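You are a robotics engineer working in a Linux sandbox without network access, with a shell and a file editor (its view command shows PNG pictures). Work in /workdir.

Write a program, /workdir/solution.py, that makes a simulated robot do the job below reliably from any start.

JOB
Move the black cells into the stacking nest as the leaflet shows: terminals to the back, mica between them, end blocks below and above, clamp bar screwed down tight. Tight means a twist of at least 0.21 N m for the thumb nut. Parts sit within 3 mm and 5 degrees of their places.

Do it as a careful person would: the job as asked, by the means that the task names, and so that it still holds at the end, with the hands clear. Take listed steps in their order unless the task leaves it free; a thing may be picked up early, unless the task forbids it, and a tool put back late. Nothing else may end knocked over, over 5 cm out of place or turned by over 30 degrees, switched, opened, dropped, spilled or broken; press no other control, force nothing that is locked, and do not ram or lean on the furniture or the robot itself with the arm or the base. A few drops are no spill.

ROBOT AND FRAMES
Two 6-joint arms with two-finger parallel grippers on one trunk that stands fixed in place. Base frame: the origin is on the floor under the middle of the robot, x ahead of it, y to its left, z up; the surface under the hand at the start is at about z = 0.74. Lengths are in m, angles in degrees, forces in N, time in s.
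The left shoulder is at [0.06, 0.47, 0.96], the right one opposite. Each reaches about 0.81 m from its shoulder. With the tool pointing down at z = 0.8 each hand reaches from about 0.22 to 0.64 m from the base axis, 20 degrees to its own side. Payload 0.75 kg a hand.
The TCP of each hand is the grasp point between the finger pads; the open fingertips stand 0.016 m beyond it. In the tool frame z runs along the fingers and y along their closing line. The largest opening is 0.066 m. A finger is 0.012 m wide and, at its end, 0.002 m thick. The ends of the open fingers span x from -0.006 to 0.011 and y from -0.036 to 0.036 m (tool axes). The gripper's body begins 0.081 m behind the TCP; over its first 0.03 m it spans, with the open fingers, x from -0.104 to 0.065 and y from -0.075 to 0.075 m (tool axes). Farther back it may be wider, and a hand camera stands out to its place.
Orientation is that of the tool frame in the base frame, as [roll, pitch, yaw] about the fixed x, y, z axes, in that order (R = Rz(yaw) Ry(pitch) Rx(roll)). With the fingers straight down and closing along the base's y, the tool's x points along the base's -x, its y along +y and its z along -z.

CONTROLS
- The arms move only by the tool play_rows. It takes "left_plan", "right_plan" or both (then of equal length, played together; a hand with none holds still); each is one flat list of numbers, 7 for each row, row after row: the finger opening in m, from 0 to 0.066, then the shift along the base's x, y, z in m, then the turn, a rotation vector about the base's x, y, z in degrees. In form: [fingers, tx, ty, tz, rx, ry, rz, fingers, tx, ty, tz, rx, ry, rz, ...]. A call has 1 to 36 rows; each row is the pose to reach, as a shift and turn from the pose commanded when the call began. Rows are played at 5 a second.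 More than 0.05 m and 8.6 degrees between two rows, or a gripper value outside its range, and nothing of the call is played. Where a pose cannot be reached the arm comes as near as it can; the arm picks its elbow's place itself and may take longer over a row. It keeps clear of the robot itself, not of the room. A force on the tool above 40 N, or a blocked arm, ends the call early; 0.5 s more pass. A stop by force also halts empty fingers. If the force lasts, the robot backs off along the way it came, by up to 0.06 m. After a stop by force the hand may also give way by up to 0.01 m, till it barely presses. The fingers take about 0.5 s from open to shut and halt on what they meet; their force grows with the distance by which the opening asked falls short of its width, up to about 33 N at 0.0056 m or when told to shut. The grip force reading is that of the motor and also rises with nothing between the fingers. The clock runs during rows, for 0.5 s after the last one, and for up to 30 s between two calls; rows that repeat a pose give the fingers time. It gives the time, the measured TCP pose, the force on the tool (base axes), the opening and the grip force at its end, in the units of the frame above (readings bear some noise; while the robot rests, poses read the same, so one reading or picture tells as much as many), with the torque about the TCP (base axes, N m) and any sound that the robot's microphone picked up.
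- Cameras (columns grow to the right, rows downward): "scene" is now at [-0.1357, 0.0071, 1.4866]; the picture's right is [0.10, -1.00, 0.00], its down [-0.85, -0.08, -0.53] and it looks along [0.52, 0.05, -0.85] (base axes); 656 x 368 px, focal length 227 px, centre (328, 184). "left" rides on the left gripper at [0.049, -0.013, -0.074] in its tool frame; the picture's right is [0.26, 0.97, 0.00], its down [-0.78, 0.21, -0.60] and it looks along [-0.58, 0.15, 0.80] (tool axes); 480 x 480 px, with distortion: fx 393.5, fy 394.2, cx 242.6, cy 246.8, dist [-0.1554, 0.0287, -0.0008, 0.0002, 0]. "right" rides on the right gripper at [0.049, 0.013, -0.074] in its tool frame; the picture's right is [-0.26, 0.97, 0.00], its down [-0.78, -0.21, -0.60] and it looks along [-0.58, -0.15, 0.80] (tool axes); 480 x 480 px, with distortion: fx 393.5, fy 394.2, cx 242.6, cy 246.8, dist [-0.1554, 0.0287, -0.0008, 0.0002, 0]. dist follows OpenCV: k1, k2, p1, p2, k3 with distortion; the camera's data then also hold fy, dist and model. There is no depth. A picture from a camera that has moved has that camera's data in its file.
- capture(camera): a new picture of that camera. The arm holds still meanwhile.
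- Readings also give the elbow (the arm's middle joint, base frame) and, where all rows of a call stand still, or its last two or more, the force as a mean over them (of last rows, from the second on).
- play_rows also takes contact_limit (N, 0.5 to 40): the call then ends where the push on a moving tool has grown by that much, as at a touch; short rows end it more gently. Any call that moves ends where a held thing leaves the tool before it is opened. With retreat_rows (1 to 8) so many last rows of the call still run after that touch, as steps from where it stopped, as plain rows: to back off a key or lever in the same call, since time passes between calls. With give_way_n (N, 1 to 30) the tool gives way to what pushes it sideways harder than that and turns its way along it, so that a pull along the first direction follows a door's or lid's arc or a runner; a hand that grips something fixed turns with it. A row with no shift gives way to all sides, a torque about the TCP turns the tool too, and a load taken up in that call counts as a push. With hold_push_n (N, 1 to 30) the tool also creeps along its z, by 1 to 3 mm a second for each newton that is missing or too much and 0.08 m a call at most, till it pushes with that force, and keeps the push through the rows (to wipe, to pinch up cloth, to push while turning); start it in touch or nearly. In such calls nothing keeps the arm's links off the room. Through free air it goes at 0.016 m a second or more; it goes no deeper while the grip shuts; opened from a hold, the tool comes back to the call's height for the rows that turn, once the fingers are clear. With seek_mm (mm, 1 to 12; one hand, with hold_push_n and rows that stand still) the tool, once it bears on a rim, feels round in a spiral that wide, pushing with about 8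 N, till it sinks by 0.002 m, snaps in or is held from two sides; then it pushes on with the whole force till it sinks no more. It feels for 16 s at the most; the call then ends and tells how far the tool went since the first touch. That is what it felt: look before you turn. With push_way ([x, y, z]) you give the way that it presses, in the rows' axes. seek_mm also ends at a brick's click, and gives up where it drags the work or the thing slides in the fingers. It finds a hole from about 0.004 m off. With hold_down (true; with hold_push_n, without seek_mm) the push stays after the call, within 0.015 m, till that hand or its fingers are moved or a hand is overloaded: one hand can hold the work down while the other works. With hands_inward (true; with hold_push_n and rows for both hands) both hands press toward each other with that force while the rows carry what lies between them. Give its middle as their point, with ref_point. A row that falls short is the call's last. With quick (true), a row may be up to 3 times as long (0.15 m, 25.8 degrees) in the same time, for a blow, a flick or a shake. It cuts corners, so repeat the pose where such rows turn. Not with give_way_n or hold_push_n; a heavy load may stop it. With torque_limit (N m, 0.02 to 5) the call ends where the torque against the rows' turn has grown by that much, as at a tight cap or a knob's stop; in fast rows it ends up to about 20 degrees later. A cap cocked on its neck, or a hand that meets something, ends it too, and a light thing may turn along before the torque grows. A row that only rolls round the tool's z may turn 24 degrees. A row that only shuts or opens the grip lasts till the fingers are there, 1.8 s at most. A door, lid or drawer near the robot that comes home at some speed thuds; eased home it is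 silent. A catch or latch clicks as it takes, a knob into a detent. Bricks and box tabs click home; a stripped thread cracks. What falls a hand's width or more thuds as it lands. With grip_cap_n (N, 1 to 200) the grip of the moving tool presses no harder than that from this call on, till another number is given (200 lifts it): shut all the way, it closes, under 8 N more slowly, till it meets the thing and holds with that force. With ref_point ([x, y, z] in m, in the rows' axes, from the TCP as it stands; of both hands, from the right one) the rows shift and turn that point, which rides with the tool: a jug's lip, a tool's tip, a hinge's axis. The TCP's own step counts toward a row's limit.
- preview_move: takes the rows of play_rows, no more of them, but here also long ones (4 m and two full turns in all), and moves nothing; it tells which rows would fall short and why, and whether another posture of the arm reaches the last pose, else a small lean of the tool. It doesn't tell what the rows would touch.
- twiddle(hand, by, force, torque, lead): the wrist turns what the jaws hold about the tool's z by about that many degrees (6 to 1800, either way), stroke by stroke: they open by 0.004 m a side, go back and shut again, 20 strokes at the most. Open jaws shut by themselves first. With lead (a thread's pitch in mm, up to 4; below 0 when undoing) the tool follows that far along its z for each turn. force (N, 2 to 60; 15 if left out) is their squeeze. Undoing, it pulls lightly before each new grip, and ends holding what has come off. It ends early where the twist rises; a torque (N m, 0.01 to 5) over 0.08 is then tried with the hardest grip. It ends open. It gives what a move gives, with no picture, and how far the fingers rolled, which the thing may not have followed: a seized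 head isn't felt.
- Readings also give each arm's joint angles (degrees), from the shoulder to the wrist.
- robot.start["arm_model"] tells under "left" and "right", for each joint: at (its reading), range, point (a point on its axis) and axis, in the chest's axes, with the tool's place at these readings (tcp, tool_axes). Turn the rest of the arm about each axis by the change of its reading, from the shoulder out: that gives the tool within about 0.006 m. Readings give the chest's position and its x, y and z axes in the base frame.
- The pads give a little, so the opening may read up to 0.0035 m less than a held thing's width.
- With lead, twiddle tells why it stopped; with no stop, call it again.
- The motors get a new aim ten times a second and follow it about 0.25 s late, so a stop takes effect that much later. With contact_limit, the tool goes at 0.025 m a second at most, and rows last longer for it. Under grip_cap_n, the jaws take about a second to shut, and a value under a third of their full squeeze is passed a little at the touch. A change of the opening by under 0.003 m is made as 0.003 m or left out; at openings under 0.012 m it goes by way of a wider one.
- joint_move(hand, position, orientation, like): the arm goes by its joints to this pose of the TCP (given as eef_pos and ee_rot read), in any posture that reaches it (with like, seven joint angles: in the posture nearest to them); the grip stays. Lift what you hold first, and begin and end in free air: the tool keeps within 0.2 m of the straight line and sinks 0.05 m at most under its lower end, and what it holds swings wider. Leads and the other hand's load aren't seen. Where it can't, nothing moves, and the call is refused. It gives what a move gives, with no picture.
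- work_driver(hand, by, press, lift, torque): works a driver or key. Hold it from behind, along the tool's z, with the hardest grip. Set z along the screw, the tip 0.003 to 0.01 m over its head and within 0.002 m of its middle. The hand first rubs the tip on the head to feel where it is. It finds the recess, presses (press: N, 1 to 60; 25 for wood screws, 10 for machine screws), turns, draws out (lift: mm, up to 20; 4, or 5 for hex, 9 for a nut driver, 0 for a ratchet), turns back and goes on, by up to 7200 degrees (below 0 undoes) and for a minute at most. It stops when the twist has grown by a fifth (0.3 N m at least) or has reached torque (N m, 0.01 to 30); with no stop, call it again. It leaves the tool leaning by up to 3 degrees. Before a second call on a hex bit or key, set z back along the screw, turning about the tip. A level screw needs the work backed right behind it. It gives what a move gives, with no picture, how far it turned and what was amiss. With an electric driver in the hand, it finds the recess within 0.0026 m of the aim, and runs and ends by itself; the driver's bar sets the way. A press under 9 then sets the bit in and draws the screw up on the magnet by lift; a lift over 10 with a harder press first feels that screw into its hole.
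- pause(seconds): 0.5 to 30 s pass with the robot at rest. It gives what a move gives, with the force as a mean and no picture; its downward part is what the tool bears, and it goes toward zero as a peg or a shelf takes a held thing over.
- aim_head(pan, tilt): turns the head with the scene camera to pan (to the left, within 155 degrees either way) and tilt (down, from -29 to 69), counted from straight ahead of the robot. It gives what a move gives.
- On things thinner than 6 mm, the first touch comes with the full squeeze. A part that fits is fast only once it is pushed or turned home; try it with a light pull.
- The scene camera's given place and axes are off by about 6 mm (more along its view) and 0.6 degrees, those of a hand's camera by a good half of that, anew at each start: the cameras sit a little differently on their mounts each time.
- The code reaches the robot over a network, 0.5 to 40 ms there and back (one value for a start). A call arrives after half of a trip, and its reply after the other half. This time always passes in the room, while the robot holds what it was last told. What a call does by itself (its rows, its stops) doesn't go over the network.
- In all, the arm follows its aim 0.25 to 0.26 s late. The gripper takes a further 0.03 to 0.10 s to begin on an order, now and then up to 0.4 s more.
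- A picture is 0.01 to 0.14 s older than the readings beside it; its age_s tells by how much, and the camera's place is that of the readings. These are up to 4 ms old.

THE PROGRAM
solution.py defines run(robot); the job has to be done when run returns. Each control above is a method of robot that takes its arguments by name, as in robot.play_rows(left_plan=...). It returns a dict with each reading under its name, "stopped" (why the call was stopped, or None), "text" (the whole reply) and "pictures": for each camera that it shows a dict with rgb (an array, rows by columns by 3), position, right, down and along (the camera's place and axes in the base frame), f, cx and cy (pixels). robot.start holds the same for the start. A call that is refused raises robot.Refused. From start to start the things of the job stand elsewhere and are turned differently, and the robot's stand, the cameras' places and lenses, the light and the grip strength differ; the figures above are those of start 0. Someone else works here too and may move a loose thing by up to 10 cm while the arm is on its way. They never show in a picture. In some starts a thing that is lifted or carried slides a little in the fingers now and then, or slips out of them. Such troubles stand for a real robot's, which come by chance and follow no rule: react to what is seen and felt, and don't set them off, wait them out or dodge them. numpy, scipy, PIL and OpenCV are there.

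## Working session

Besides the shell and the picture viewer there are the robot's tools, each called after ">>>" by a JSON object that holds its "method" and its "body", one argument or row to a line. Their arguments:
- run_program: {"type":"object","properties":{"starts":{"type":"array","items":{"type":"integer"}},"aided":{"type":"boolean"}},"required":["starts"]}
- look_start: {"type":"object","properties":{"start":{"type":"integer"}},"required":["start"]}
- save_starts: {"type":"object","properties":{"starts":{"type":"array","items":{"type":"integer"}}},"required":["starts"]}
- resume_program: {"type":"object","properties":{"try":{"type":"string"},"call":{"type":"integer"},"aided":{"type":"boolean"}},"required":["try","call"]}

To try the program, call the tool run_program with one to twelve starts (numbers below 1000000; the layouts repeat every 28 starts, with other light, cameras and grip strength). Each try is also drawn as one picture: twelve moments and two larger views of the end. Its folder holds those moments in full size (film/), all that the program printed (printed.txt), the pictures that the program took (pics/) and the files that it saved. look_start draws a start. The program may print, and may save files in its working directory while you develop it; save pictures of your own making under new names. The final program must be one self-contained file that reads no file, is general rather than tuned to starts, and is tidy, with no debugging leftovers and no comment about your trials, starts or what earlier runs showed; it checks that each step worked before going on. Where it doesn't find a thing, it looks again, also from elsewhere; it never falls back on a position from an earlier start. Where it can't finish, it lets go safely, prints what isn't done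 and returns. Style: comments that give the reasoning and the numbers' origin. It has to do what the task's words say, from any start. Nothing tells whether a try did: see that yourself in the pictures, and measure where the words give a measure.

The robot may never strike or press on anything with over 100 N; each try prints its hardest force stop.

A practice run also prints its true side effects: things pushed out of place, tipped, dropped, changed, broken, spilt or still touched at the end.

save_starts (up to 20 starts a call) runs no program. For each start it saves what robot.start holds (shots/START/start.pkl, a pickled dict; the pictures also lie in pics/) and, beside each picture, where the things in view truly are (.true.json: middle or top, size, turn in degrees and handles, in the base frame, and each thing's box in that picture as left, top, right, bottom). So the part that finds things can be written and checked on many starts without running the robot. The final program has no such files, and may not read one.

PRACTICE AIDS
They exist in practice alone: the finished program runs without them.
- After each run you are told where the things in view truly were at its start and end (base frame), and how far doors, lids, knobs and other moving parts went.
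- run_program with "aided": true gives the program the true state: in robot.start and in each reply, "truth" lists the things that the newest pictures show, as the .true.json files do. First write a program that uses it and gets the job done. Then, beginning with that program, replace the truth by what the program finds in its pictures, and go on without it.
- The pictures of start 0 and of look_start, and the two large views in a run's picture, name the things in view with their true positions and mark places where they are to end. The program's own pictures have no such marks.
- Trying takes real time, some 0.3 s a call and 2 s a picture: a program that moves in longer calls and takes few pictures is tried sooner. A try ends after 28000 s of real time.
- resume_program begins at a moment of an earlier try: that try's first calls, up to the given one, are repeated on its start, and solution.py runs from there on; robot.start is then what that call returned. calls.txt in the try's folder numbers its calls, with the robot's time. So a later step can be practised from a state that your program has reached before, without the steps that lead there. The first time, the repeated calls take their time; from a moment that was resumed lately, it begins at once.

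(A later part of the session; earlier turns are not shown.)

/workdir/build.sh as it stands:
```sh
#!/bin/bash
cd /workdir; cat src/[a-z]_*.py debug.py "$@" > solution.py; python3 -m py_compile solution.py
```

```bash
cd /workdir && cat src/g_find.py && cat t36.py && cat t35.py
```

```text
# ---------------------------------------------------------------------------
# Finding the fixture and the parts.
# ---------------------------------------------------------------------------
WANTED = {"cell": 6, "mica": 5, "block": 2, "bar": 1, "nut": 2}
MADE_OF = {"cell": ("black", "red"), "mica": ("tan",), "block": ("metal", "grey", "white"), "bar": ("orange",),
           "nut": ("black",)}
MAP_STEP = 3 * MM
MAP = np.stack(np.meshgrid(np.arange(-0.25, 0.36, MAP_STEP), np.arange(-0.6, 0.6, MAP_STEP), indexing="ij"), -1)
HEAD_DOUBT = np.diag(spread(6, 0.6) ** 2)               # how far off the head camera's given pose is


def find_fixture(picture):
    """The bench frame, from the head camera's picture; None if the fixture doesn't show."""
    best = (-np.inf, None)
    for x, y in itertools.product(np.arange(0.36, 0.62, 0.05), np.arange(-0.25, 0.26, 0.05)):
        fixture = Thing(BENCH + FIXTURE, shift(x, y, BENCH_Z), spread([50, 50, 0.1], [0.01, 0.01, 10]))
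        view = View(picture, [fixture], picture.T, np.eye(4), HEAD_DOUBT / 100)
        best = max(best, (view.search(40, range(-9, 10, 3), fixture, width=6), view), key=lambda pair: pair[0])
    view = best[1].fit().fit()
    return view.things[0].T if view.things[0].share > 0.35 else None


def from_above(bench, view, height):
    """Maps of the bench at a height: the stuff that is seen, the stuff that is foreseen, and what is in sight."""
    picture = view.picture
    X = apply(inv(view.tool @ view.mount) @ bench.T, np.dstack([MAP, np.full(MAP.shape[:2], height)]))
    uv = picture.pixel(X)
    in_sight = picture.inside(uv) & (X[..., 2] > 0)
    seen, foreseen = np.zeros((2,) + in_sight.shape, int)
    seen[in_sight] = picture.stuffs()[tuple(np.round(uv[in_sight]).astype(int).T[::-1])]
    depth, foreseen[in_sight], _ = view.cast(uv[in_sight])
    in_sight[in_sight] = depth > X[in_sight, 2] - 25 * MM
    return seen, foreseen, in_sight


def find_backdrop(bench, view):
    """Boxes for what stands behind the fixture, such as the leaflet: it begins where the green bench ends for long."""
    seen, _, in_sight = from_above(bench, view, 0.0)
    covered = cv2.blur(np.where(in_sight, seen != STUFF["green"], 0.5).astype(np.float32), (9, 1))
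    boxes, depth = Boxes(), round(0.09 / MAP_STEP)      # deeper than any part that lies there
    first = np.searchsorted(MAP[:, 0, 0], 0.14)
    for j in range(0, MAP.shape[1], 10):
        feet = [i for i in range(first, len(MAP) - depth) if covered[i, j] > 0.8 and covered[i:i + depth, j].mean() > 0.9]
        if feet:                        # the leaflet leans back by some 30 degrees; 20 are reckoned with
            boxes += Boxes.of(((0, 200), (-20, 20), (0, 320))).at(shift(*MAP[feet[0], j]) @ turn("y", 20))
    return boxes


def likely_places(kind, maps, on_edge=False):
    """Where the maps show a patch of the kind's size and colour that nothing known accounts for: x, y and heading.

    on_edge: it is a cell that stands on its long edge, with its bright side on top."""
    def mean(image, patch):
        return cv2.filter2D(image.astype(np.float32), -1, patch / patch.sum(), borderType=cv2.BORDER_CONSTANT)

    seen, foreseen, in_sight = maps
    own = [STUFF[name] for name in (["metal"] if on_edge else MADE_OF[kind])]
    size, labelled = SIZE[kind][[2 * on_edge, 1]], kind == "cell" and not on_edge
    if kind == "nut":                   # where its top mirrors a lamp it shows grey
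        seen = np.where((seen == STUFF["grey"]) & (foreseen == STUFF["green"]), STUFF["black"], seen)
    evidence = np.where(np.isin(seen, own), 1.0 - np.isin(foreseen, own), -1.0) * in_sight
    count = int(np.hypot(*size) / 2 / MAP_STEP) + 7
    offsets = np.stack(np.meshgrid(*[np.arange(-count, count + 1) * MAP_STEP] * 2, indexing="ij"), -1)
    yaws, scores = range(0, 180, 180 if kind == "nut" else 5), []
    for yaw in yaws:
        local = abs(offsets @ turn("z", yaw)[:2, :2])
        beyond = np.hypot(*local.T) - size[0] / 2 if kind == "nut" else (local - size / 2).max(-1)
        inside, ring = beyond < -MM, (beyond > 9 * MM) & (beyond < 18 * MM)
        label = 1.0
        if labelled:                    # two black ends with the bright label between them
            inside &= local[..., 1] > 42 * MM
            label = mean(seen == STUFF["metal"], (local < (12 * MM, 28 * MM)).all(-1))
        scores.append(mean(evidence, inside) - 1.5 * mean(evidence > 0, ring) + label - 1)
    # Beyond these bounds are the bench's dark front edge and the next table.
    score = np.where((MAP[..., 0] > -0.22) & (abs(MAP[..., 1]) < 0.5), np.max(scores, 0), -1)
    yaw = np.array(yaws)[np.argmax(scores, 0)]
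    for _ in range(WANTED[kind] + 7):
        best = np.unravel_index(score.argmax(), score.shape)
        if score[best] < (-0.15 if kind == "cell" else 0.2):   # a cell's label, or the next cell, lowers its score
            return
        say('  candidate', kind, MAP[best] * 1000, yaw[best], round(float(score[best]), 2))  # DEV
        yield (*MAP[best], yaw[best])
        local = abs((MAP - MAP[best]) @ turn("z", yaw[best])[:2, :2])
        score[(local < 0.8 * size).all(-1)] = -1


def missing(bench):
    return [kind for kind, count in WANTED.items() if sum(part.kind == kind for part in bench.parts) < count]


def terminals_first(view, T):
    """A cell's pose, turned round if its red terminal shows at the other side."""
    ways = [T, T @ turn("z", 180)]
    tab = np.array([(x, y, 7) for x in (19, 22, 25) for y in (34, 42, 50)]) * MM
    uv = np.array([view.picture.pixel(apply(inv(view.tool @ view.mount) @ way, tab)) for way in ways])
    redness = pick(view.picture.colour, uv)[..., 1].mean(1)
    return ways[int(redness[1] > redness[0] + 0.15)]


def can_lie(bench, part, T):
    """Whether there is room for the part at T. The backdrop's boxes are ample, so only its middle has to be clear of them."""
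    T = raised(T, 12 * MM * stands(T))  # on edge it fits between the ledges of a pocket, which count as one box
    return (gaps(T, part.boxes, bench.obstacles(part, fixed=False) + FIXTURE_BOXES.at(bench.T))[0] > -6 * MM
            and gaps(T, Boxes(np.eye(4), [10 * MM] * 3), bench.backdrop.at(bench.T))[0] > 0)


def admit(bench, view, part, lying, standing):
    """Fit a new part into the view from these guesses of its pose, and add it to the bench if it is there."""
    without = view.merit()
    view.things.insert(0, Thing(SOLIDS[part.kind], np.eye(4)))
    bench.match(view, 0, [(T, ROUGHLY) for T in lying], 20, [(T, spread(6, 6)) for T in standing])
    thing = view.things[0]
    # A copy on top of a known part also fits fairly well, and so does any bright edge for a standing cell,
    # but they explain little more of the picture.
    gain = 25 if stands(thing.T) else 3
    say('    fit', thing.matched, thing.seen, rel(bench, thing.T), 'gain', view.merit(thing) - without, can_lie(bench, part, thing.T))  # DEV
    if thing.share > 0.45 and view.merit(thing) > without + gain and can_lie(bench, part, thing.T):
        part.T = thing.T = thing.expected = terminals_first(view, thing.T) if part.kind == "cell" and not stands(thing.T) else thing.T
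        bench.parts.append(part)
    else:
        view.things.pop(0)


def discover(bench, view, level):
    """Add the missing parts that the view shows lying about that high over the bench."""
    for kind in missing(bench):
        eye, top = (view.tool @ view.mount)[:3, 3], level + SIZE[kind][2]
        for x, y, yaw in likely_places(kind, from_above(bench, view, top)):
            part, T = Part(kind, None, ROUGHLY), bench.T @ shift(x, y, top) @ turn("z", yaw)
            sight = T[:3, 3] - eye
            for _ in range(2):          # along the line of sight to the height at which it rests
                part.T = bench.resting(part, T)
                T[:3, 3] += sight * np.clip(part.T[2, 3] + part.size[2] / 2 - T[2, 3], -0.012, 0.012) / sight[2]
            if abs(part.T[2, 3] + part.size[2] / 2 - T[2, 3]) < 12 * MM:
                # Seen at a slant, the label of a cell that stands on its edge looks much like that of one that lies.
                label = pose(sight * (part.size[0] / 2 - part.size[2]) / sight[2]) @ T
                on_edge = label @ turn("y", -90 * np.sign(sight @ T[:3, 0])) @ shift(z=-part.size[2] / 2)
                admit(bench, view, part, bench.ways_to_lie(part, part.T), ways_to_stand(on_edge) if kind == "cell" else [])
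            if kind not in missing(bench):
                break


def discover_on_edge(bench, view):
    """Add a missing cell that has fallen on its long edge, by the bright side that is then on top."""
    if "cell" in missing(bench):
        foot, width = 10 * MM, SIZE["cell"][0]
        for x, y, yaw in likely_places("cell", from_above(bench, view, foot + width), on_edge=True):
            T = bench.T @ shift(x, y, foot + width / 2) @ turn("z", yaw) @ turn("y", 90)
            admit(bench, view, Part("cell", None, ROUGHLY), [], ways_to_stand(T))
            if "cell" not in missing(bench):
                return


def head_view(bench, picture):
    """Fit the head camera's view, and forget the parts that it clearly doesn't show in their places."""
    things = [Thing(SOLIDS[part.kind], part.T) for part in bench.parts]
    view = View(picture, things + [Thing(BENCH + FIXTURE, bench.T)], picture.T, np.eye(4), HEAD_DOUBT)
    view.search(16)
    view.fit()
    for part, thing in list(zip(bench.parts, things)):
        say('  head', part.kind, rel(bench, part.T), thing.matched, thing.seen)  # DEV
        if not bench.in_the_nest(part) and thing.seen > 20 and thing.share < 0.4:
            bench.parts.remove(part)
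            view.things.remove(thing)
    return view


def find_bench(bench):
    """Find the fixture with the head camera, and measure each hand's camera and each arm's errors against it."""
    for arm in bench.arms:
        bench.park(arm)
    for pan, tilt in ((0, 50), (15, 62), (-15, 40)):
        bench.robot.aim_head(pan=pan, tilt=tilt)
        picture = Picture(bench.robot.capture(camera="scene")["pictures"]["scene"])
        T = find_fixture(picture)
        if T is not None:
            break
    else:
        raise Trouble("the stacking nest isn't to be seen")
    bench.T = T
    view = head_view(bench, picture)
    for _ in range(2):                  # parts hide edges of the fixture, so the first fit, without them, is a little off
        bench.parts, view.things = [], view.fit().things[-1:]
        bench.backdrop = find_backdrop(bench, view)
        discover(bench, view, 8 * MM)
    bench.T = upright(picture.T @ inv(view.tool) @ T)
    bench.T[2, 3] = BENCH_Z
    for part in bench.parts:
        part.T = bench.T @ inv(T) @ part.T
    debug_view(bench, None, view, None)  # DEV
    for arm in bench.arms[::-1]:
        bench.go_and_see(arm, apply(bench.T, (-0.05, 0.18 * arm.side, 0)))


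def look_closely(bench, part):
    """Look at a part with the nearer hand's camera, else with the other's. Returns whether it is there."""
    point = part.T[:3, 3]
    arms = sorted(bench.arms, key=lambda arm: np.linalg.norm(point - arm.shoulder))
    return any(bench.go_and_see(arm, point, part) and part.share > 0.45 for arm in arms)


def confirm(bench):
    """Look closely at each part that is only roughly known, and forget those that aren't there or are known twice."""
    for part in sorted(bench.loose(), key=lambda part: -part.T[1, 3]):
        if np.array_equal(part.sd, ROUGHLY) and not (
                look_closely(bench, part) and gaps(part.T, part.boxes, bench.obstacles(part, fixed=False))[0] > -6 * MM):
            say('not confirmed', part.kind, rel(bench, part.T))  # DEV
            bench.parts.remove(part)


def find_parts(bench, anew):
    """Find the missing parts, with the hands' cameras what the head camera doesn't show. anew: doubt all that is loose."""
    # A part that has slipped may also lie in the nest or across the guides.
    levels = [8 * MM, max([part.T[2, 3] + part.size[2] / 2 - BENCH_Z for part in bench.parts if part.placed] + [NEST_FLOOR]),
              GUIDE_TOP]
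    for part in bench.loose() if anew else ():
        part.sd = ROUGHLY
    for n in range(2):                  # only what a close look has shown to be gone is searched for
        if missing(bench) if n else anew:
            for arm in bench.arms:
                bench.park(arm)
            view = head_view(bench, Picture(bench.robot.capture(camera="scene")["pictures"]["scene"]))
            for level in levels:
                discover(bench, view, level)
            if anew:
                discover_on_edge(bench, view)
            debug_view(bench, None, view, None)  # DEV
        confirm(bench)
    left, right = bench.arms
    for arm, x, y in ((left, 110, 0), (left, 100, 300), (left, -120, 300), (left, -120, 50),
                      (right, 110, -50), (right, 100, -300), (right, -120, -300), (right, -120, 0)):
        # Each search looks from a little elsewhere, as fingers and nest hide much.
        aside = turn("z", 137 * bench.searches)[:3, 0] * 50 * MM * (bench.searches > 0)
        view = missing(bench) and bench.go_and_see(arm, apply(bench.T, (x * MM, y * MM, 0)) + aside)
        for level in levels if view else ():
            discover(bench, view, level)
        if view and anew:
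            discover_on_edge(bench, view)
        confirm(bench)
    bench.searches += bool(missing(bench))
    count = sum(part.placed for part in bench.parts)
    if anew and count < len(STACK) and STACK[count] in missing(bench):      # in its seat a slab hardly stands out
        part = Part(STACK[count], None, ROUGHLY)
        part.T = bench.resting(part, bench.T)
        bench.parts.append(part)
        confirm(bench)
    say('missing', missing(bench))  # DEV
exec(open('dev.py').read())
import warnings; warnings.simplefilter('ignore')
def scenes(run): return sorted(glob.glob(glob.glob(f'/workdir/runs/{run}*')[0]+'/pics/*scene.png'),key=lambda p:int(os.path.basename(p).split('_')[0]))
for run,ck,fs in (('049_start208','ck144',scenes('049_start208')[-2:]),('048_start208','ck372',scenes('048_start208')[2:4])):
  for f in fs:
    B=restore(Replay(None),f'runs/{run}/{ck}.pkl')
    if run[2]=='9': B.parts.pop()
    v=head_view(B,Picture(loadpic(f))); k=len(B.parts); t=time.time()
    for level in (8*MM,34*MM,GUIDE_TOP): discover(B,v,level)
    print('>>',f,'flat',[(p.kind,rel(B,p.T),p.T[:3,2].round(2).tolist()) for p in B.parts[k:]],round(time.time()-t,1))
    discover_on_edge(B,v); print('>>   then',[(p.kind,rel(B,p.T),p.T[:3,2].round(2).tolist()) for p in B.parts[k:]],round(time.time()-t,1))
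exec(open('dev.py').read())
import warnings; warnings.simplefilter('ignore')
run='048_start208'; d=glob.glob(f'/workdir/runs/{run}*')[0]
for n in (116,123,124,117):
    B,v=relook(run,n); k=len(B.parts); t=time.time()
    discover_on_edge(B,v); print('>>',n,'added',[(p.kind,rel(B,p.T)) for p in B.parts[k:]],round(time.time()-t,1))
sc=sorted(glob.glob(d+'/pics/*scene.png'),key=lambda p:int(os.path.basename(p).split('_')[0]))
for f in sc[2:5]:
    B,v=relook(run,123); v=head_view(B,Picture(loadpic(f))); k=len(B.parts)
    discover_on_edge(B,v); print('>>',f,'added',[(p.kind,rel(B,p.T)) for p in B.parts[k:]])
part=B.parts[-1]
# a close look at it, from the head camera's estimate
for n in (116,124,117,123):
    B2,v=relook(run,n); p=Part('cell',part.T.copy(),ROUGHLY); B2.parts.append(p)
    v=B2.look(B2.arms[0],p,True); print('>> close',n,p.share,p.seen,rel(B2,p.T),p.T[:3,2].round(2).tolist(),gaps(p.T, p.boxes, B2.obstacles(p, fixed=False))[0])
    if n==116: cv2.imwrite('tmp/c0.png',overlay(v)); keep=B2,p
B,p=keep
def point_at(bench,arm,part,tool): return tool
def look_closely(b,p): return True
Arm.move=lambda s,g,**k: print('>> move',rel(B,g@shift(*TIP)))
Bench.rise=lambda s,a,h: None
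_say=say
def say(*a): print('>>',*a)
push_over(B,p)
```

```bash
cd /workdir && cat src/f_bench.py && cat ex39.py
```

```text
# ---------------------------------------------------------------------------
# The bench with what is known to lie on it.
# ---------------------------------------------------------------------------
ROUGHLY = spread([6, 6, 1.5], [2, 2, 5])                # how well a part's pose is known from afar
AMPLE = 36 * MM                                         # room on the way: a stretched arm sags by 20 mm as it sets off


def stands(T):
    """Whether a part at this pose stands on its long edge."""
    return abs(T[2, 0]) > 0.95


def ways_to_stand(T):
    """This pose and those that fill the same room: a cell's label and terminals may be at either side."""
    return [T, T @ turn("x", 180), T @ turn("y", 180), T @ turn("z", 180)]


class Part:
    def __init__(self, kind, T, sd):
        self.kind, self.size = kind, SIZE[kind]
        self.T, self.sd = T, sd         # in the base frame; while it is held, in the tool's
        self.placed = self.tight = False
        self.tried = []                 # the arms and grips that it has been taken by
        self.taken_at = None            # the tool's pose when it gripped the part
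        self.seen, self.share = 0, 0.0  # how it showed in the last picture, see Thing

    @property
    def boxes(self):
        if self.kind == "nut":          # four strips make an octagon
            return Boxes([turn("z", yaw) for yaw in (0, 45, 90, 135)], [self.size * (0.5, 0.2, 0.5)] * 4)
        return Boxes(np.eye(4), self.size / 2)


class Bench:
    def __init__(self, robot):
        self.robot = robot
        self.arms = [Arm(robot, "left"), Arm(robot, "right")]
        self.T, self.parts, self.backdrop = None, [], Boxes()
        self.searches = 0

    def lying(self):
        return [part for part in self.parts if all(part is not arm.held for arm in self.arms)]

    def loose(self, kind=None):
        return [part for part in self.parts if not part.placed and kind in (None, part.kind)]

    def obstacles(self, *without, fixed=True):
        return sum((part.boxes.at(part.T) for part in self.lying() if part not in without),
                   (FIXTURE_BOXES + self.backdrop).at(self.T) + DECK if fixed and self.T is not None else Boxes())

    def in_the_nest(self, part):
        return (abs(apply(inv(self.T), part.T[:3, 3])[:2]) < (55 * MM, 115 * MM)).all()

    def guided(self, part, T):
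        """Whether the part is a slab that at about this pose is between the guides."""
        x, y, z = apply(inv(self.T), T[:3, 3])
        return (part.kind in STACK and abs(x) < 15 * MM and abs(y) < 20 * MM and z < GUIDE_TOP
                and abs(wrap(heading(T) - heading(self.T), 180)) < 12)

    def resting(self, part, T):
        """The pose in which the part would lie at T's place and heading: its middle as low as what is under it allows."""
        T, support = upright(T), self.obstacles(part, fixed=False) + FIXTURE_BOXES.at(self.T)
        if self.guided(part, T):        # the guides hold it in the middle
            T = self.T @ turn("z", 180 * round((heading(T) - heading(self.T)) / 180))
        grid = np.array([(x, y, 0) for x in np.linspace(-0.5, 0.5, 14) for y in np.linspace(-0.47, 0.47, 25)]) * part.size
        if part.kind == "nut":          # it stands on its boss
            T[2, 3] = np.median(support.top(apply(T, grid / 2))) + part.size[2] / 2
            return T
        under = support.top(apply(T, grid))
        # The underside is the plane over all these points that is lowest in the middle.
        z, a, b = linprog([1, 0, 0], -np.c_[np.ones(len(grid)), grid[:, :2]], -under, bounds=(None, None)).x
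        T[2, 3] = z + part.size[2] / 2 * np.sqrt(1 + a * a + b * b)
        return T @ turn("y", -np.degrees(np.arctan(a))) @ turn("x", np.degrees(np.arctan(b)))

    def room(self, arm, q, obstacles, opening, far=0.03):
        """The least distance of the arm from the obstacles, for rows of angles."""
        tool, link, forearm = arm.links(q)
        fingers, body = finger_boxes(opening), body_boxes(arm.side)
        return np.min([gaps(tool, fingers, obstacles, far) + 3 * MM,        # their boxes are ample
                       gaps(tool, body, obstacles, far), gaps(link, LINK_BOXES, obstacles, far),
                       gaps(forearm, FOREARM_BOXES, obstacles, far),
                       gaps(forward(arm.shoulder, q)[0], fingers + body, DECK, far)], 0)    # the robot goes by its readings

    def ways_to_lie(self, part, T):
        """The poses in which the part may rest about there: near an edge it may have tipped or not."""
        if stands(T):
            return ways_to_stand(T)
        ways = []
        for x, y in ((0, 0), (7, 0), (-7, 0), (0, 7), (0, -7)):
            way = self.resting(part, shift(x * MM, y * MM) @ T)
            way[:2, 3] = T[:2, 3]
            if all(abs(between(way, other) / spread(3, 3)).max() > 1 for other in ways):
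                ways.append(way)
        if self.guided(part, T):        # a corner may be caught on a guide's end liner, which takes a tilt of 33 degrees
            ways += [self.resting(part, T) @ shift(side * 4 * MM, 0, 14 * MM) @ turn("y", side * 33) for side in (-1, 1)]
        return ways + [way @ turn("z", 180) for way in ways if part.kind == "cell"]

    def match(self, view, n, guesses, reach, spares=(), slides=False):
        """Fit the view's thing n from each guess of a pose and spread, and keep the best; spares serve where none fits well.

        slides: it is long, so that its sides also fit where it has shifted along them."""
        best, most = view.things[n], -np.inf

        def attempt(T, sd, reach, handicap):
            nonlocal best, most
            view.things[n] = thing = Thing(best.solids, T, sd, best.rides)
            view.search(reach, (-6, -3, 0, 3, 6), thing)
            view.fit(thing)
            merit = view.merit(thing)
            say('     guess', thing.matched, thing.seen, merit, u(between(T, thing.T))) if VERBOSE else 0  # DEV
            if merit > most + (3 + 0.05 * best.seen) * handicap:    # earlier guesses are likelier
                best, most = thing, merit
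            view.things[n] = best

        for T, sd in guesses:
            attempt(T, sd, reach, 1)
        for T, sd in spares:
            if best.share <= 0.72:
                attempt(T, sd, reach, 2.5)
        ends = view.ends_fit(n, best.T) if slides else np.inf
        if ends < 4:
            shifted = [best.T @ shift(y=y * MM) for y in sorted(range(-100, 101, 2), key=abs)]
            fits = [view.ends_fit(n, T) for T in shifted]
            SLID.append((ends, max(fits), sorted(range(-100, 101, 2), key=abs)[np.argmax(fits)]))  # DEV
            if max(fits) >= 4:          # the more of its ends is amiss, the more readily it is taken to have shifted
                attempt(shifted[np.argmax(fits)], spread(2, 1), 3, max(1 + ends / 5, 0))

    def guesses(self, arm, part, unsure):
        """Likely poses of a part with their spreads, and less likely ones."""
        loosely = spread(5, 6)
        if part is not arm.held:
            likely = [(T, ROUGHLY) for T in self.ways_to_lie(part, part.T)] if unsure else [(part.T, part.sd)]
            return likely, [] if part.placed else [(part.T, spread(8, 10))]
        # The pads turn a part square and push it to the middle. It slips most easily by turning about the closing line.
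        across = part.T[:3, 0] * np.sign(part.T[1, 0])
        square = about(TIP, pose(R=Rotation.align_vectors([(0, 1, 0)], [across])[0].as_matrix())) @ part.T
        square[1, 3] = 0
        likely = ([(square, spread(3, 4)), (part.T, spread(3, 4))] if unsure
                  else [(part.T, spread(0.3, 0.25)), (part.T, spread(2, [1, 3, 1]))])
        slipped = [about(TIP, turn("y", angle)) @ square for angle in (0, 8, -8, 18, -18, 30, -30, 45, -45, 65, -65)]
        slipped[3:3] = [square @ shift(y=y * MM) for y in (12, -12)]
        return likely, [(T, loosely) for T in slipped]

    def look(self, arm, focus=None, unsure=False):
        """Take a picture with the arm's camera and correct the poses of the tool and of the parts in view.

        The part in focus is searched for more widely; unsure: it may also lie in another way than was thought."""
        calibrate = arm.mount_fit < 0.88 and not arm.held       # less means that a finger's edge was missed
        debug_before(self, arm, focus, unsure, calibrate)  # DEV
        picture = Picture(self.robot.capture(camera=arm.name)["pictures"][arm.name])
        arm.note_picture(picture)
        doubt, slopes = arm.expect()
        parts = self.lying() + [arm.held] * (arm.held is not None)
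        view = View(picture, [Thing(SOLIDS[part.kind], part.T, part.sd, part is arm.held) for part in parts]
                    + [Thing(finger_solids(arm.opening), np.eye(4), rides=True), Thing(BENCH + FIXTURE, self.T)],
                    arm.tool, arm.mount, doubt)
        if np.degrees(np.sqrt(doubt.diagonal()[3:].max())) > 1.5:
            view.search(70, (-8, -4, 0, 4, 8), width=5)
        view.search(21, (-2, 0, 2))
        if calibrate:                   # the search only shifts the picture, so several depths are tried
            self.match(view, len(parts), [(pose(arm.mount[:3, 2] * depth * MM), spread(3, 0.2)) for depth in (0, -4, 4, -8, 8)], 33)
        if focus:
            likely, spares = self.guesses(arm, focus, unsure)
            self.match(view, parts.index(focus), likely, 45 if unsure else 24, spares,
                       slides=focus.kind != "nut" and not focus.placed)
        view.fit()
        fingers = view.things[len(parts)]
        if calibrate and fingers.share > arm.mount_fit:         # the fingers are where the tool is: the camera's place differs
            view.mount, view.tool, fingers.T = inv(fingers.T) @ arm.mount, view.tool @ fingers.T, np.eye(4)
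            arm.mount, arm.mount_fit = view.mount, fingers.share
        arm.learn(view, slopes)
        for part, thing in zip(parts, view.things):
            part.seen, part.share = thing.seen, thing.share
            near = np.linalg.norm(view.relative(thing)[:3, 3]) < 0.42      # from farther off a fit is no better than ROUGHLY
            if thing.share > (0.45 if part is focus else 0.6) and (near or part is focus):
                part.T, part.sd = thing.T, np.maximum(thing.sd_left, spread(1, 0.7))
                # A block's sides mirror the bench, which can make it seem tilted and sunk into it.
                if part is not arm.held and part.T[2, 3] - abs(part.T[2, :3]) @ part.size / 2 < BENCH_Z - 2.5 * MM:
                    part.T = self.resting(part, part.T)
        debug_view(self, arm, view, focus and view.things[parts.index(focus)])  # DEV
        return view

    def travel(self, arm, goal, opening=None):
        """Go to a true pose: straight up as far as needed, across by the joints, straight down."""
        obstacles, start = self.obstacles(), arm.tool
        wide = max(arm.opening, opening or 0)

        def room(q):
            held = gaps(arm.links(q)[0], arm.held.boxes.at(arm.held.T), obstacles, AMPLE) if arm.held else 1.0
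            return np.minimum(self.room(arm, q, obstacles, wide, AMPLE), held)

        ends = room(np.vstack([arm.q, arm.angles(goal)]))
        for height in min(start[2, 3], goal[2, 3]) + np.arange(0, 0.36, 0.02):
            a, b = (raised(T, max(0, height - T[2, 3])) for T in (start, goal))
            up = arm.line(a, start)
            down = np.vstack([arm.line(b, goal)[::-1], arm.angles(goal)])
            count = int(abs(down[0] - up[-1]).max() / 1.5) + 2
            across = np.linspace(up[-1], down[0], count)
            # Near its ends the way may be as tight as the ends are; farther off it needs ample room.
            tcp = arm.links(across)[0][:, :3, 3]
            need = np.minimum(AMPLE, np.minimum(ends[0] + 0.6 * np.linalg.norm(tcp - start[:3, 3], axis=1),
                                                ends[1] + 0.5 * np.linalg.norm(tcp - goal[:3, 3], axis=1)))
            if ((room(across) >= need - MM).all() and room(up).min() >= min(ends[0], 4 * MM) - 2 * MM
                    and room(down).min() >= min(ends[1], 4 * MM) - 2 * MM):
                stopped = arm.follow(np.vstack([up, across, down]), opening)
                if stopped:
                    raise Trouble(f"the {arm.name} arm was stopped on its way: {stopped}")
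                return
        raise Trouble(f"no free way for the {arm.name} arm")

    def rise(self, arm, height):
        """Go up, and a little aside where that gives more room: a hand that rubs on a guide jams if it is pulled straight up."""
        obstacles, best = self.obstacles(), (-np.inf, None)
        for x, y in itertools.product((0, -5 * MM, 5 * MM), repeat=2):
            aside = shift(x, y, min(height, 20 * MM)) @ arm.tool
            path = np.vstack([arm.line(aside), arm.line(raised(aside, max(height - 20 * MM, 0)), aside)])
            room = np.minimum(self.room(arm, path, obstacles, arm.opening), 9 * MM)
            if arm.held:
                room = np.minimum(room, gaps(arm.links(path)[0], arm.held.boxes.at(arm.held.T), obstacles) + 8 * MM)
            best = max(best, (room.mean() - 0.2 * np.hypot(x, y), path), key=lambda pair: pair[0])
        return arm.follow(best[1], pace=0.5, free=False)

    def park(self, arm):
        """Fold the arm at its own side, out of the other's way and of the head camera's view."""
        if not arm.parked:
            self.travel(arm, arm.links(np.array([5 * arm.side, -5, 105, 0, 80, 0]))[0][0])
            arm.parked = True

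    def go_and_see(self, arm, point, focus=None):
        """Look at a point, clear of the fingers, from as upright a pose as the arm reaches. Returns the view, or None."""
        for lean, distance in itertools.product(range(-10, 56, 5), (0.32, 0.38)):
            R = (turn("z", bearing(point - arm.shoulder)) @ turn("y", 180 - lean))[:3, :3]
            T = pose(point - R @ (arm.mount[:3, 3] + distance * np.array([-0.38, 0, 0.92])), R)
            q = arm.angles(T)
            if ((q > LOWEST + 20) & (q < HIGHEST - 10)).all() and self.room(arm, q, self.obstacles(), 0.066)[0] > 25 * MM:
                self.use(arm)
                self.travel(arm, T, 0.066)
                return self.look(arm, focus, focus is not None)
        return None

    def use(self, arm):
        """Make way for this arm."""
        for other in self.arms:
            if other is not arm:
                self.park(other)
RESUME='/workdir/runs/048_start208/ck94.pkl'
_first=[True]
def STOP(B):
    if _first:
        _first.pop()
        L,R=B.arms
        seat=next_seat(B,'cell'); plan=Plan(B,'cell',seat)
        arm=take(B,plan,B.loose('cell')); part=arm.held; assert arm is L
        come_over(B,L,raised(L.tool,0.12))
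        C=shift(0.37,0.0,0.97)@turn('z',-15)
        ways=[C@turn('y',-90)@turn('z',z) for z in (180,0)]
        qs=[L.angles(T@inv(part.T))[0] for T in ways]; say(qs)
        T=[T for T,q in zip(ways,qs) if ((q>LOWEST+3)&(q<HIGHEST-3)).all()][0]
        B.travel(L,T@inv(part.T)); L.settle(T@inv(part.T),spread(2,2)); L.parked=True
        T=L.tool@part.T; say('cell',rel(B,T))
        tool=C@shift(0,-0.036,0.026)@turn('z',90)@turn('y',180)
        tools=[tool,tool@turn('z',180)]; qs=[R.angles(t)[0] for t in tools]; say(qs)
        tool=tools[int(np.argmin([abs(q[5]) for q in qs]))]
        B.travel(R,raised(tool,0.04),0.05); R.settle(raised(tool,0.04),spread(1.5,1.5)); R.settle(tool,spread(2,2),pace=0.4)
        B.robot.capture(camera='right')
        R.fingers(0.0,4); say('right',R.opening)
        L.fingers(0.066,3); L.held=None
        L.move(L.tool@shift(z=-0.04),pace=0.5); L.parked=False
        R.held=part; part.T=inv(R.tool)@T
        R.move(raised(R.tool,0.05)); L.move(shift(0,0.15,0.0)@L.tool); B.park(L)
        B.robot.capture(camera='right')
        goal=B.T@shift(-0.192,-0.05,0.028)@turn('z',-5)@inv(C)@T@inv(part.T)
        come_over(B,R,raised(goal,0.03)); R.settle(raised(goal,0.03),spread(1.5,1))
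        lower(R,np.array([raised(goal,h*MM) for h in (20,15,10,5,0,-4,-8)])); say(force(R))
        R.fingers(0.04,3); R.held=None; B.parts.remove(part)
        R.move(raised(R.tool,0.06),pace=0.4)
        raise Trouble('test')
    mine=B.parts[-1]
    if not stands(mine.T) and mine.kind=='cell' and not mine.placed and len(_done)==0:
        _done.append(1); bring(B,[mine])
    return bool(_done) or max(a.reply['t'] for a in B.arms) > 700
_done=[]
Bench.__init__ = lambda s, r: None
```

```bash
cd /workdir && ./build.sh && timeout 500 python3 t36.py | grep -v "head " | cut -c1-220; grep -h "fit " runs/048_start20[0-9]/log.txt 2>/dev/null | head -5; cat t19.py
```

```text
      candidate cell [-94. 213.] 0 -0.07
        fit 100 105 [-105.8, 201.2, 35.6, -0.1, 0.6, -0.4] gain 5 True
>> /workdir/runs/049_start208/pics/157_scene.png flat [('cell', [-105.8, 201.2, 35.6, -0.1, 0.6, -0.4], [0.01, 0.0, 1.0])] 0.8
>>   then [('cell', [-105.8, 201.2, 35.6, -0.1, 0.6, -0.4], [0.01, 0.0, 1.0])] 0.8
      candidate cell [-94. 207.] 0 -0.09
        fit 103 107 [-106.0, 200.8, 35.7, -0.3, 0.6, -0.5] gain 9 True
>> /workdir/runs/049_start208/pics/179_scene.png flat [('cell', [-106.0, 200.8, 35.7, -0.3, 0.6, -0.5], [0.01, 0.0, 1.0])] 0.7
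>>   then [('cell', [-106.0, 200.8, 35.7, -0.3, 0.6, -0.5], [0.01, 0.0, 1.0])] 0.7
      candidate cell [ 8. -6.] 175 -0.13
>> /workdir/runs/048_start208/pics/435_scene.png flat [] 1.6
      candidate cell [293. 246.] 110 0.46
        fit 9 30 [292.3, 247.4, 36.0, 8.6, 89.5, 116.4] gain -11 False
      candidate cell [-19. 207.] 155 0.45
        fit 51 60 [-21.0, 206.4, 34.4, -20.1, 88.1, 137.3] gain 44 True
>>   then [('cell', [-21.0, 206.4, 34.4, -20.1, 88.1, 137.3], [-0.92, 0.38, 0.03])] 2.5
      candidate cell [ 8. -3.] 175 -0.12
      candidate cell [-13. 498.] 10 0.27
>> /workdir/runs/048_start208/pics/448_scene.png flat [] 1.7
      candidate cell [-43. -18.] 0 0.5
        fit 10 31 [-42.5, -18.1, 36.4, 122.3, 89.7, 121.9] gain -5 False
      candidate cell [293. 246.] 110 0.46
        fit 10 30 [292.3, 247.4, 36.0, 8.2, 89.3, 115.8] gain -10 False
      candidate cell [ 278. -174.] 95 0.43
        fit 4 18 [278.0, -173.8, 36.0, -85.6, 89.9, 8.6] gain -15 False
      candidate cell [-22. 204.] 155 0.41
        fit 63 72 [-22.6, 205.1, 36.0, -4.8, 88.2, 152.6] gain 54 True
>>   then [('cell', [-22.6, 205.1, 36.0, -4.8, 88.2, 152.6], [-0.92, 0.38, 0.03])] 3.1
        fit 93 107 [-100.0, 208.7, 23.4, -0.1, -0.1, -1.1] gain 113 True
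        fit 95 104 [-101.3, 383.0, 23.4, 0.1, 0.2, 1.4] gain 110 True
        fit 78 91 [-7.3, 384.9, 23.5, 0.4, 0.4, 0.2] gain 89 True
        fit 57 77 [83.5, 210.1, 23.3, 0.2, 0.2, -0.4] gain 63 True
        fit 81 96 [-7.7, 209.3, 22.9, -0.3, 0.1, 180.0] gain 80 True
from dev import *
import io, contextlib
runs=sorted(glob.glob('runs/039_*')+glob.glob('runs/041_*'))[int(sys.argv[1])::2]
for run in runs:
    pics=[p for p in sorted(glob.glob(run+'/pics/*scene.png'),key=lambda p:int(os.path.basename(p).split('_')[0])) if '/000_' not in p]
    picture=Picture(loadpic(pics[0]))
    B=Bench.__new__(Bench); B.arms=[]; B.parts=[]; B.backdrop=Boxes()
    out=io.StringIO()
    with contextlib.redirect_stdout(out):
        B.T=find_fixture(picture); view=head_view(B,picture)
        for _ in range(2):
            print('PASS')
            B.parts, view.things = [], view.fit().things[-1:]
            B.backdrop=find_backdrop(B,view); discover(B,view,8*MM)
    print(run,missing(B)); kind=None; row=[]
    for l in out.getvalue().split('PASS')[2].splitlines():
        w=l.split()
        if w and w[0]=='candidate': kind=w[1]
        if w and w[0]=='fit': row.append(f'{kind[0:2]} {w[1]}/{w[2]} g{w[-2]}{"" if w[-1]=="True" else "X"}')
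    print('   ',' | '.join(row),flush=True)
```

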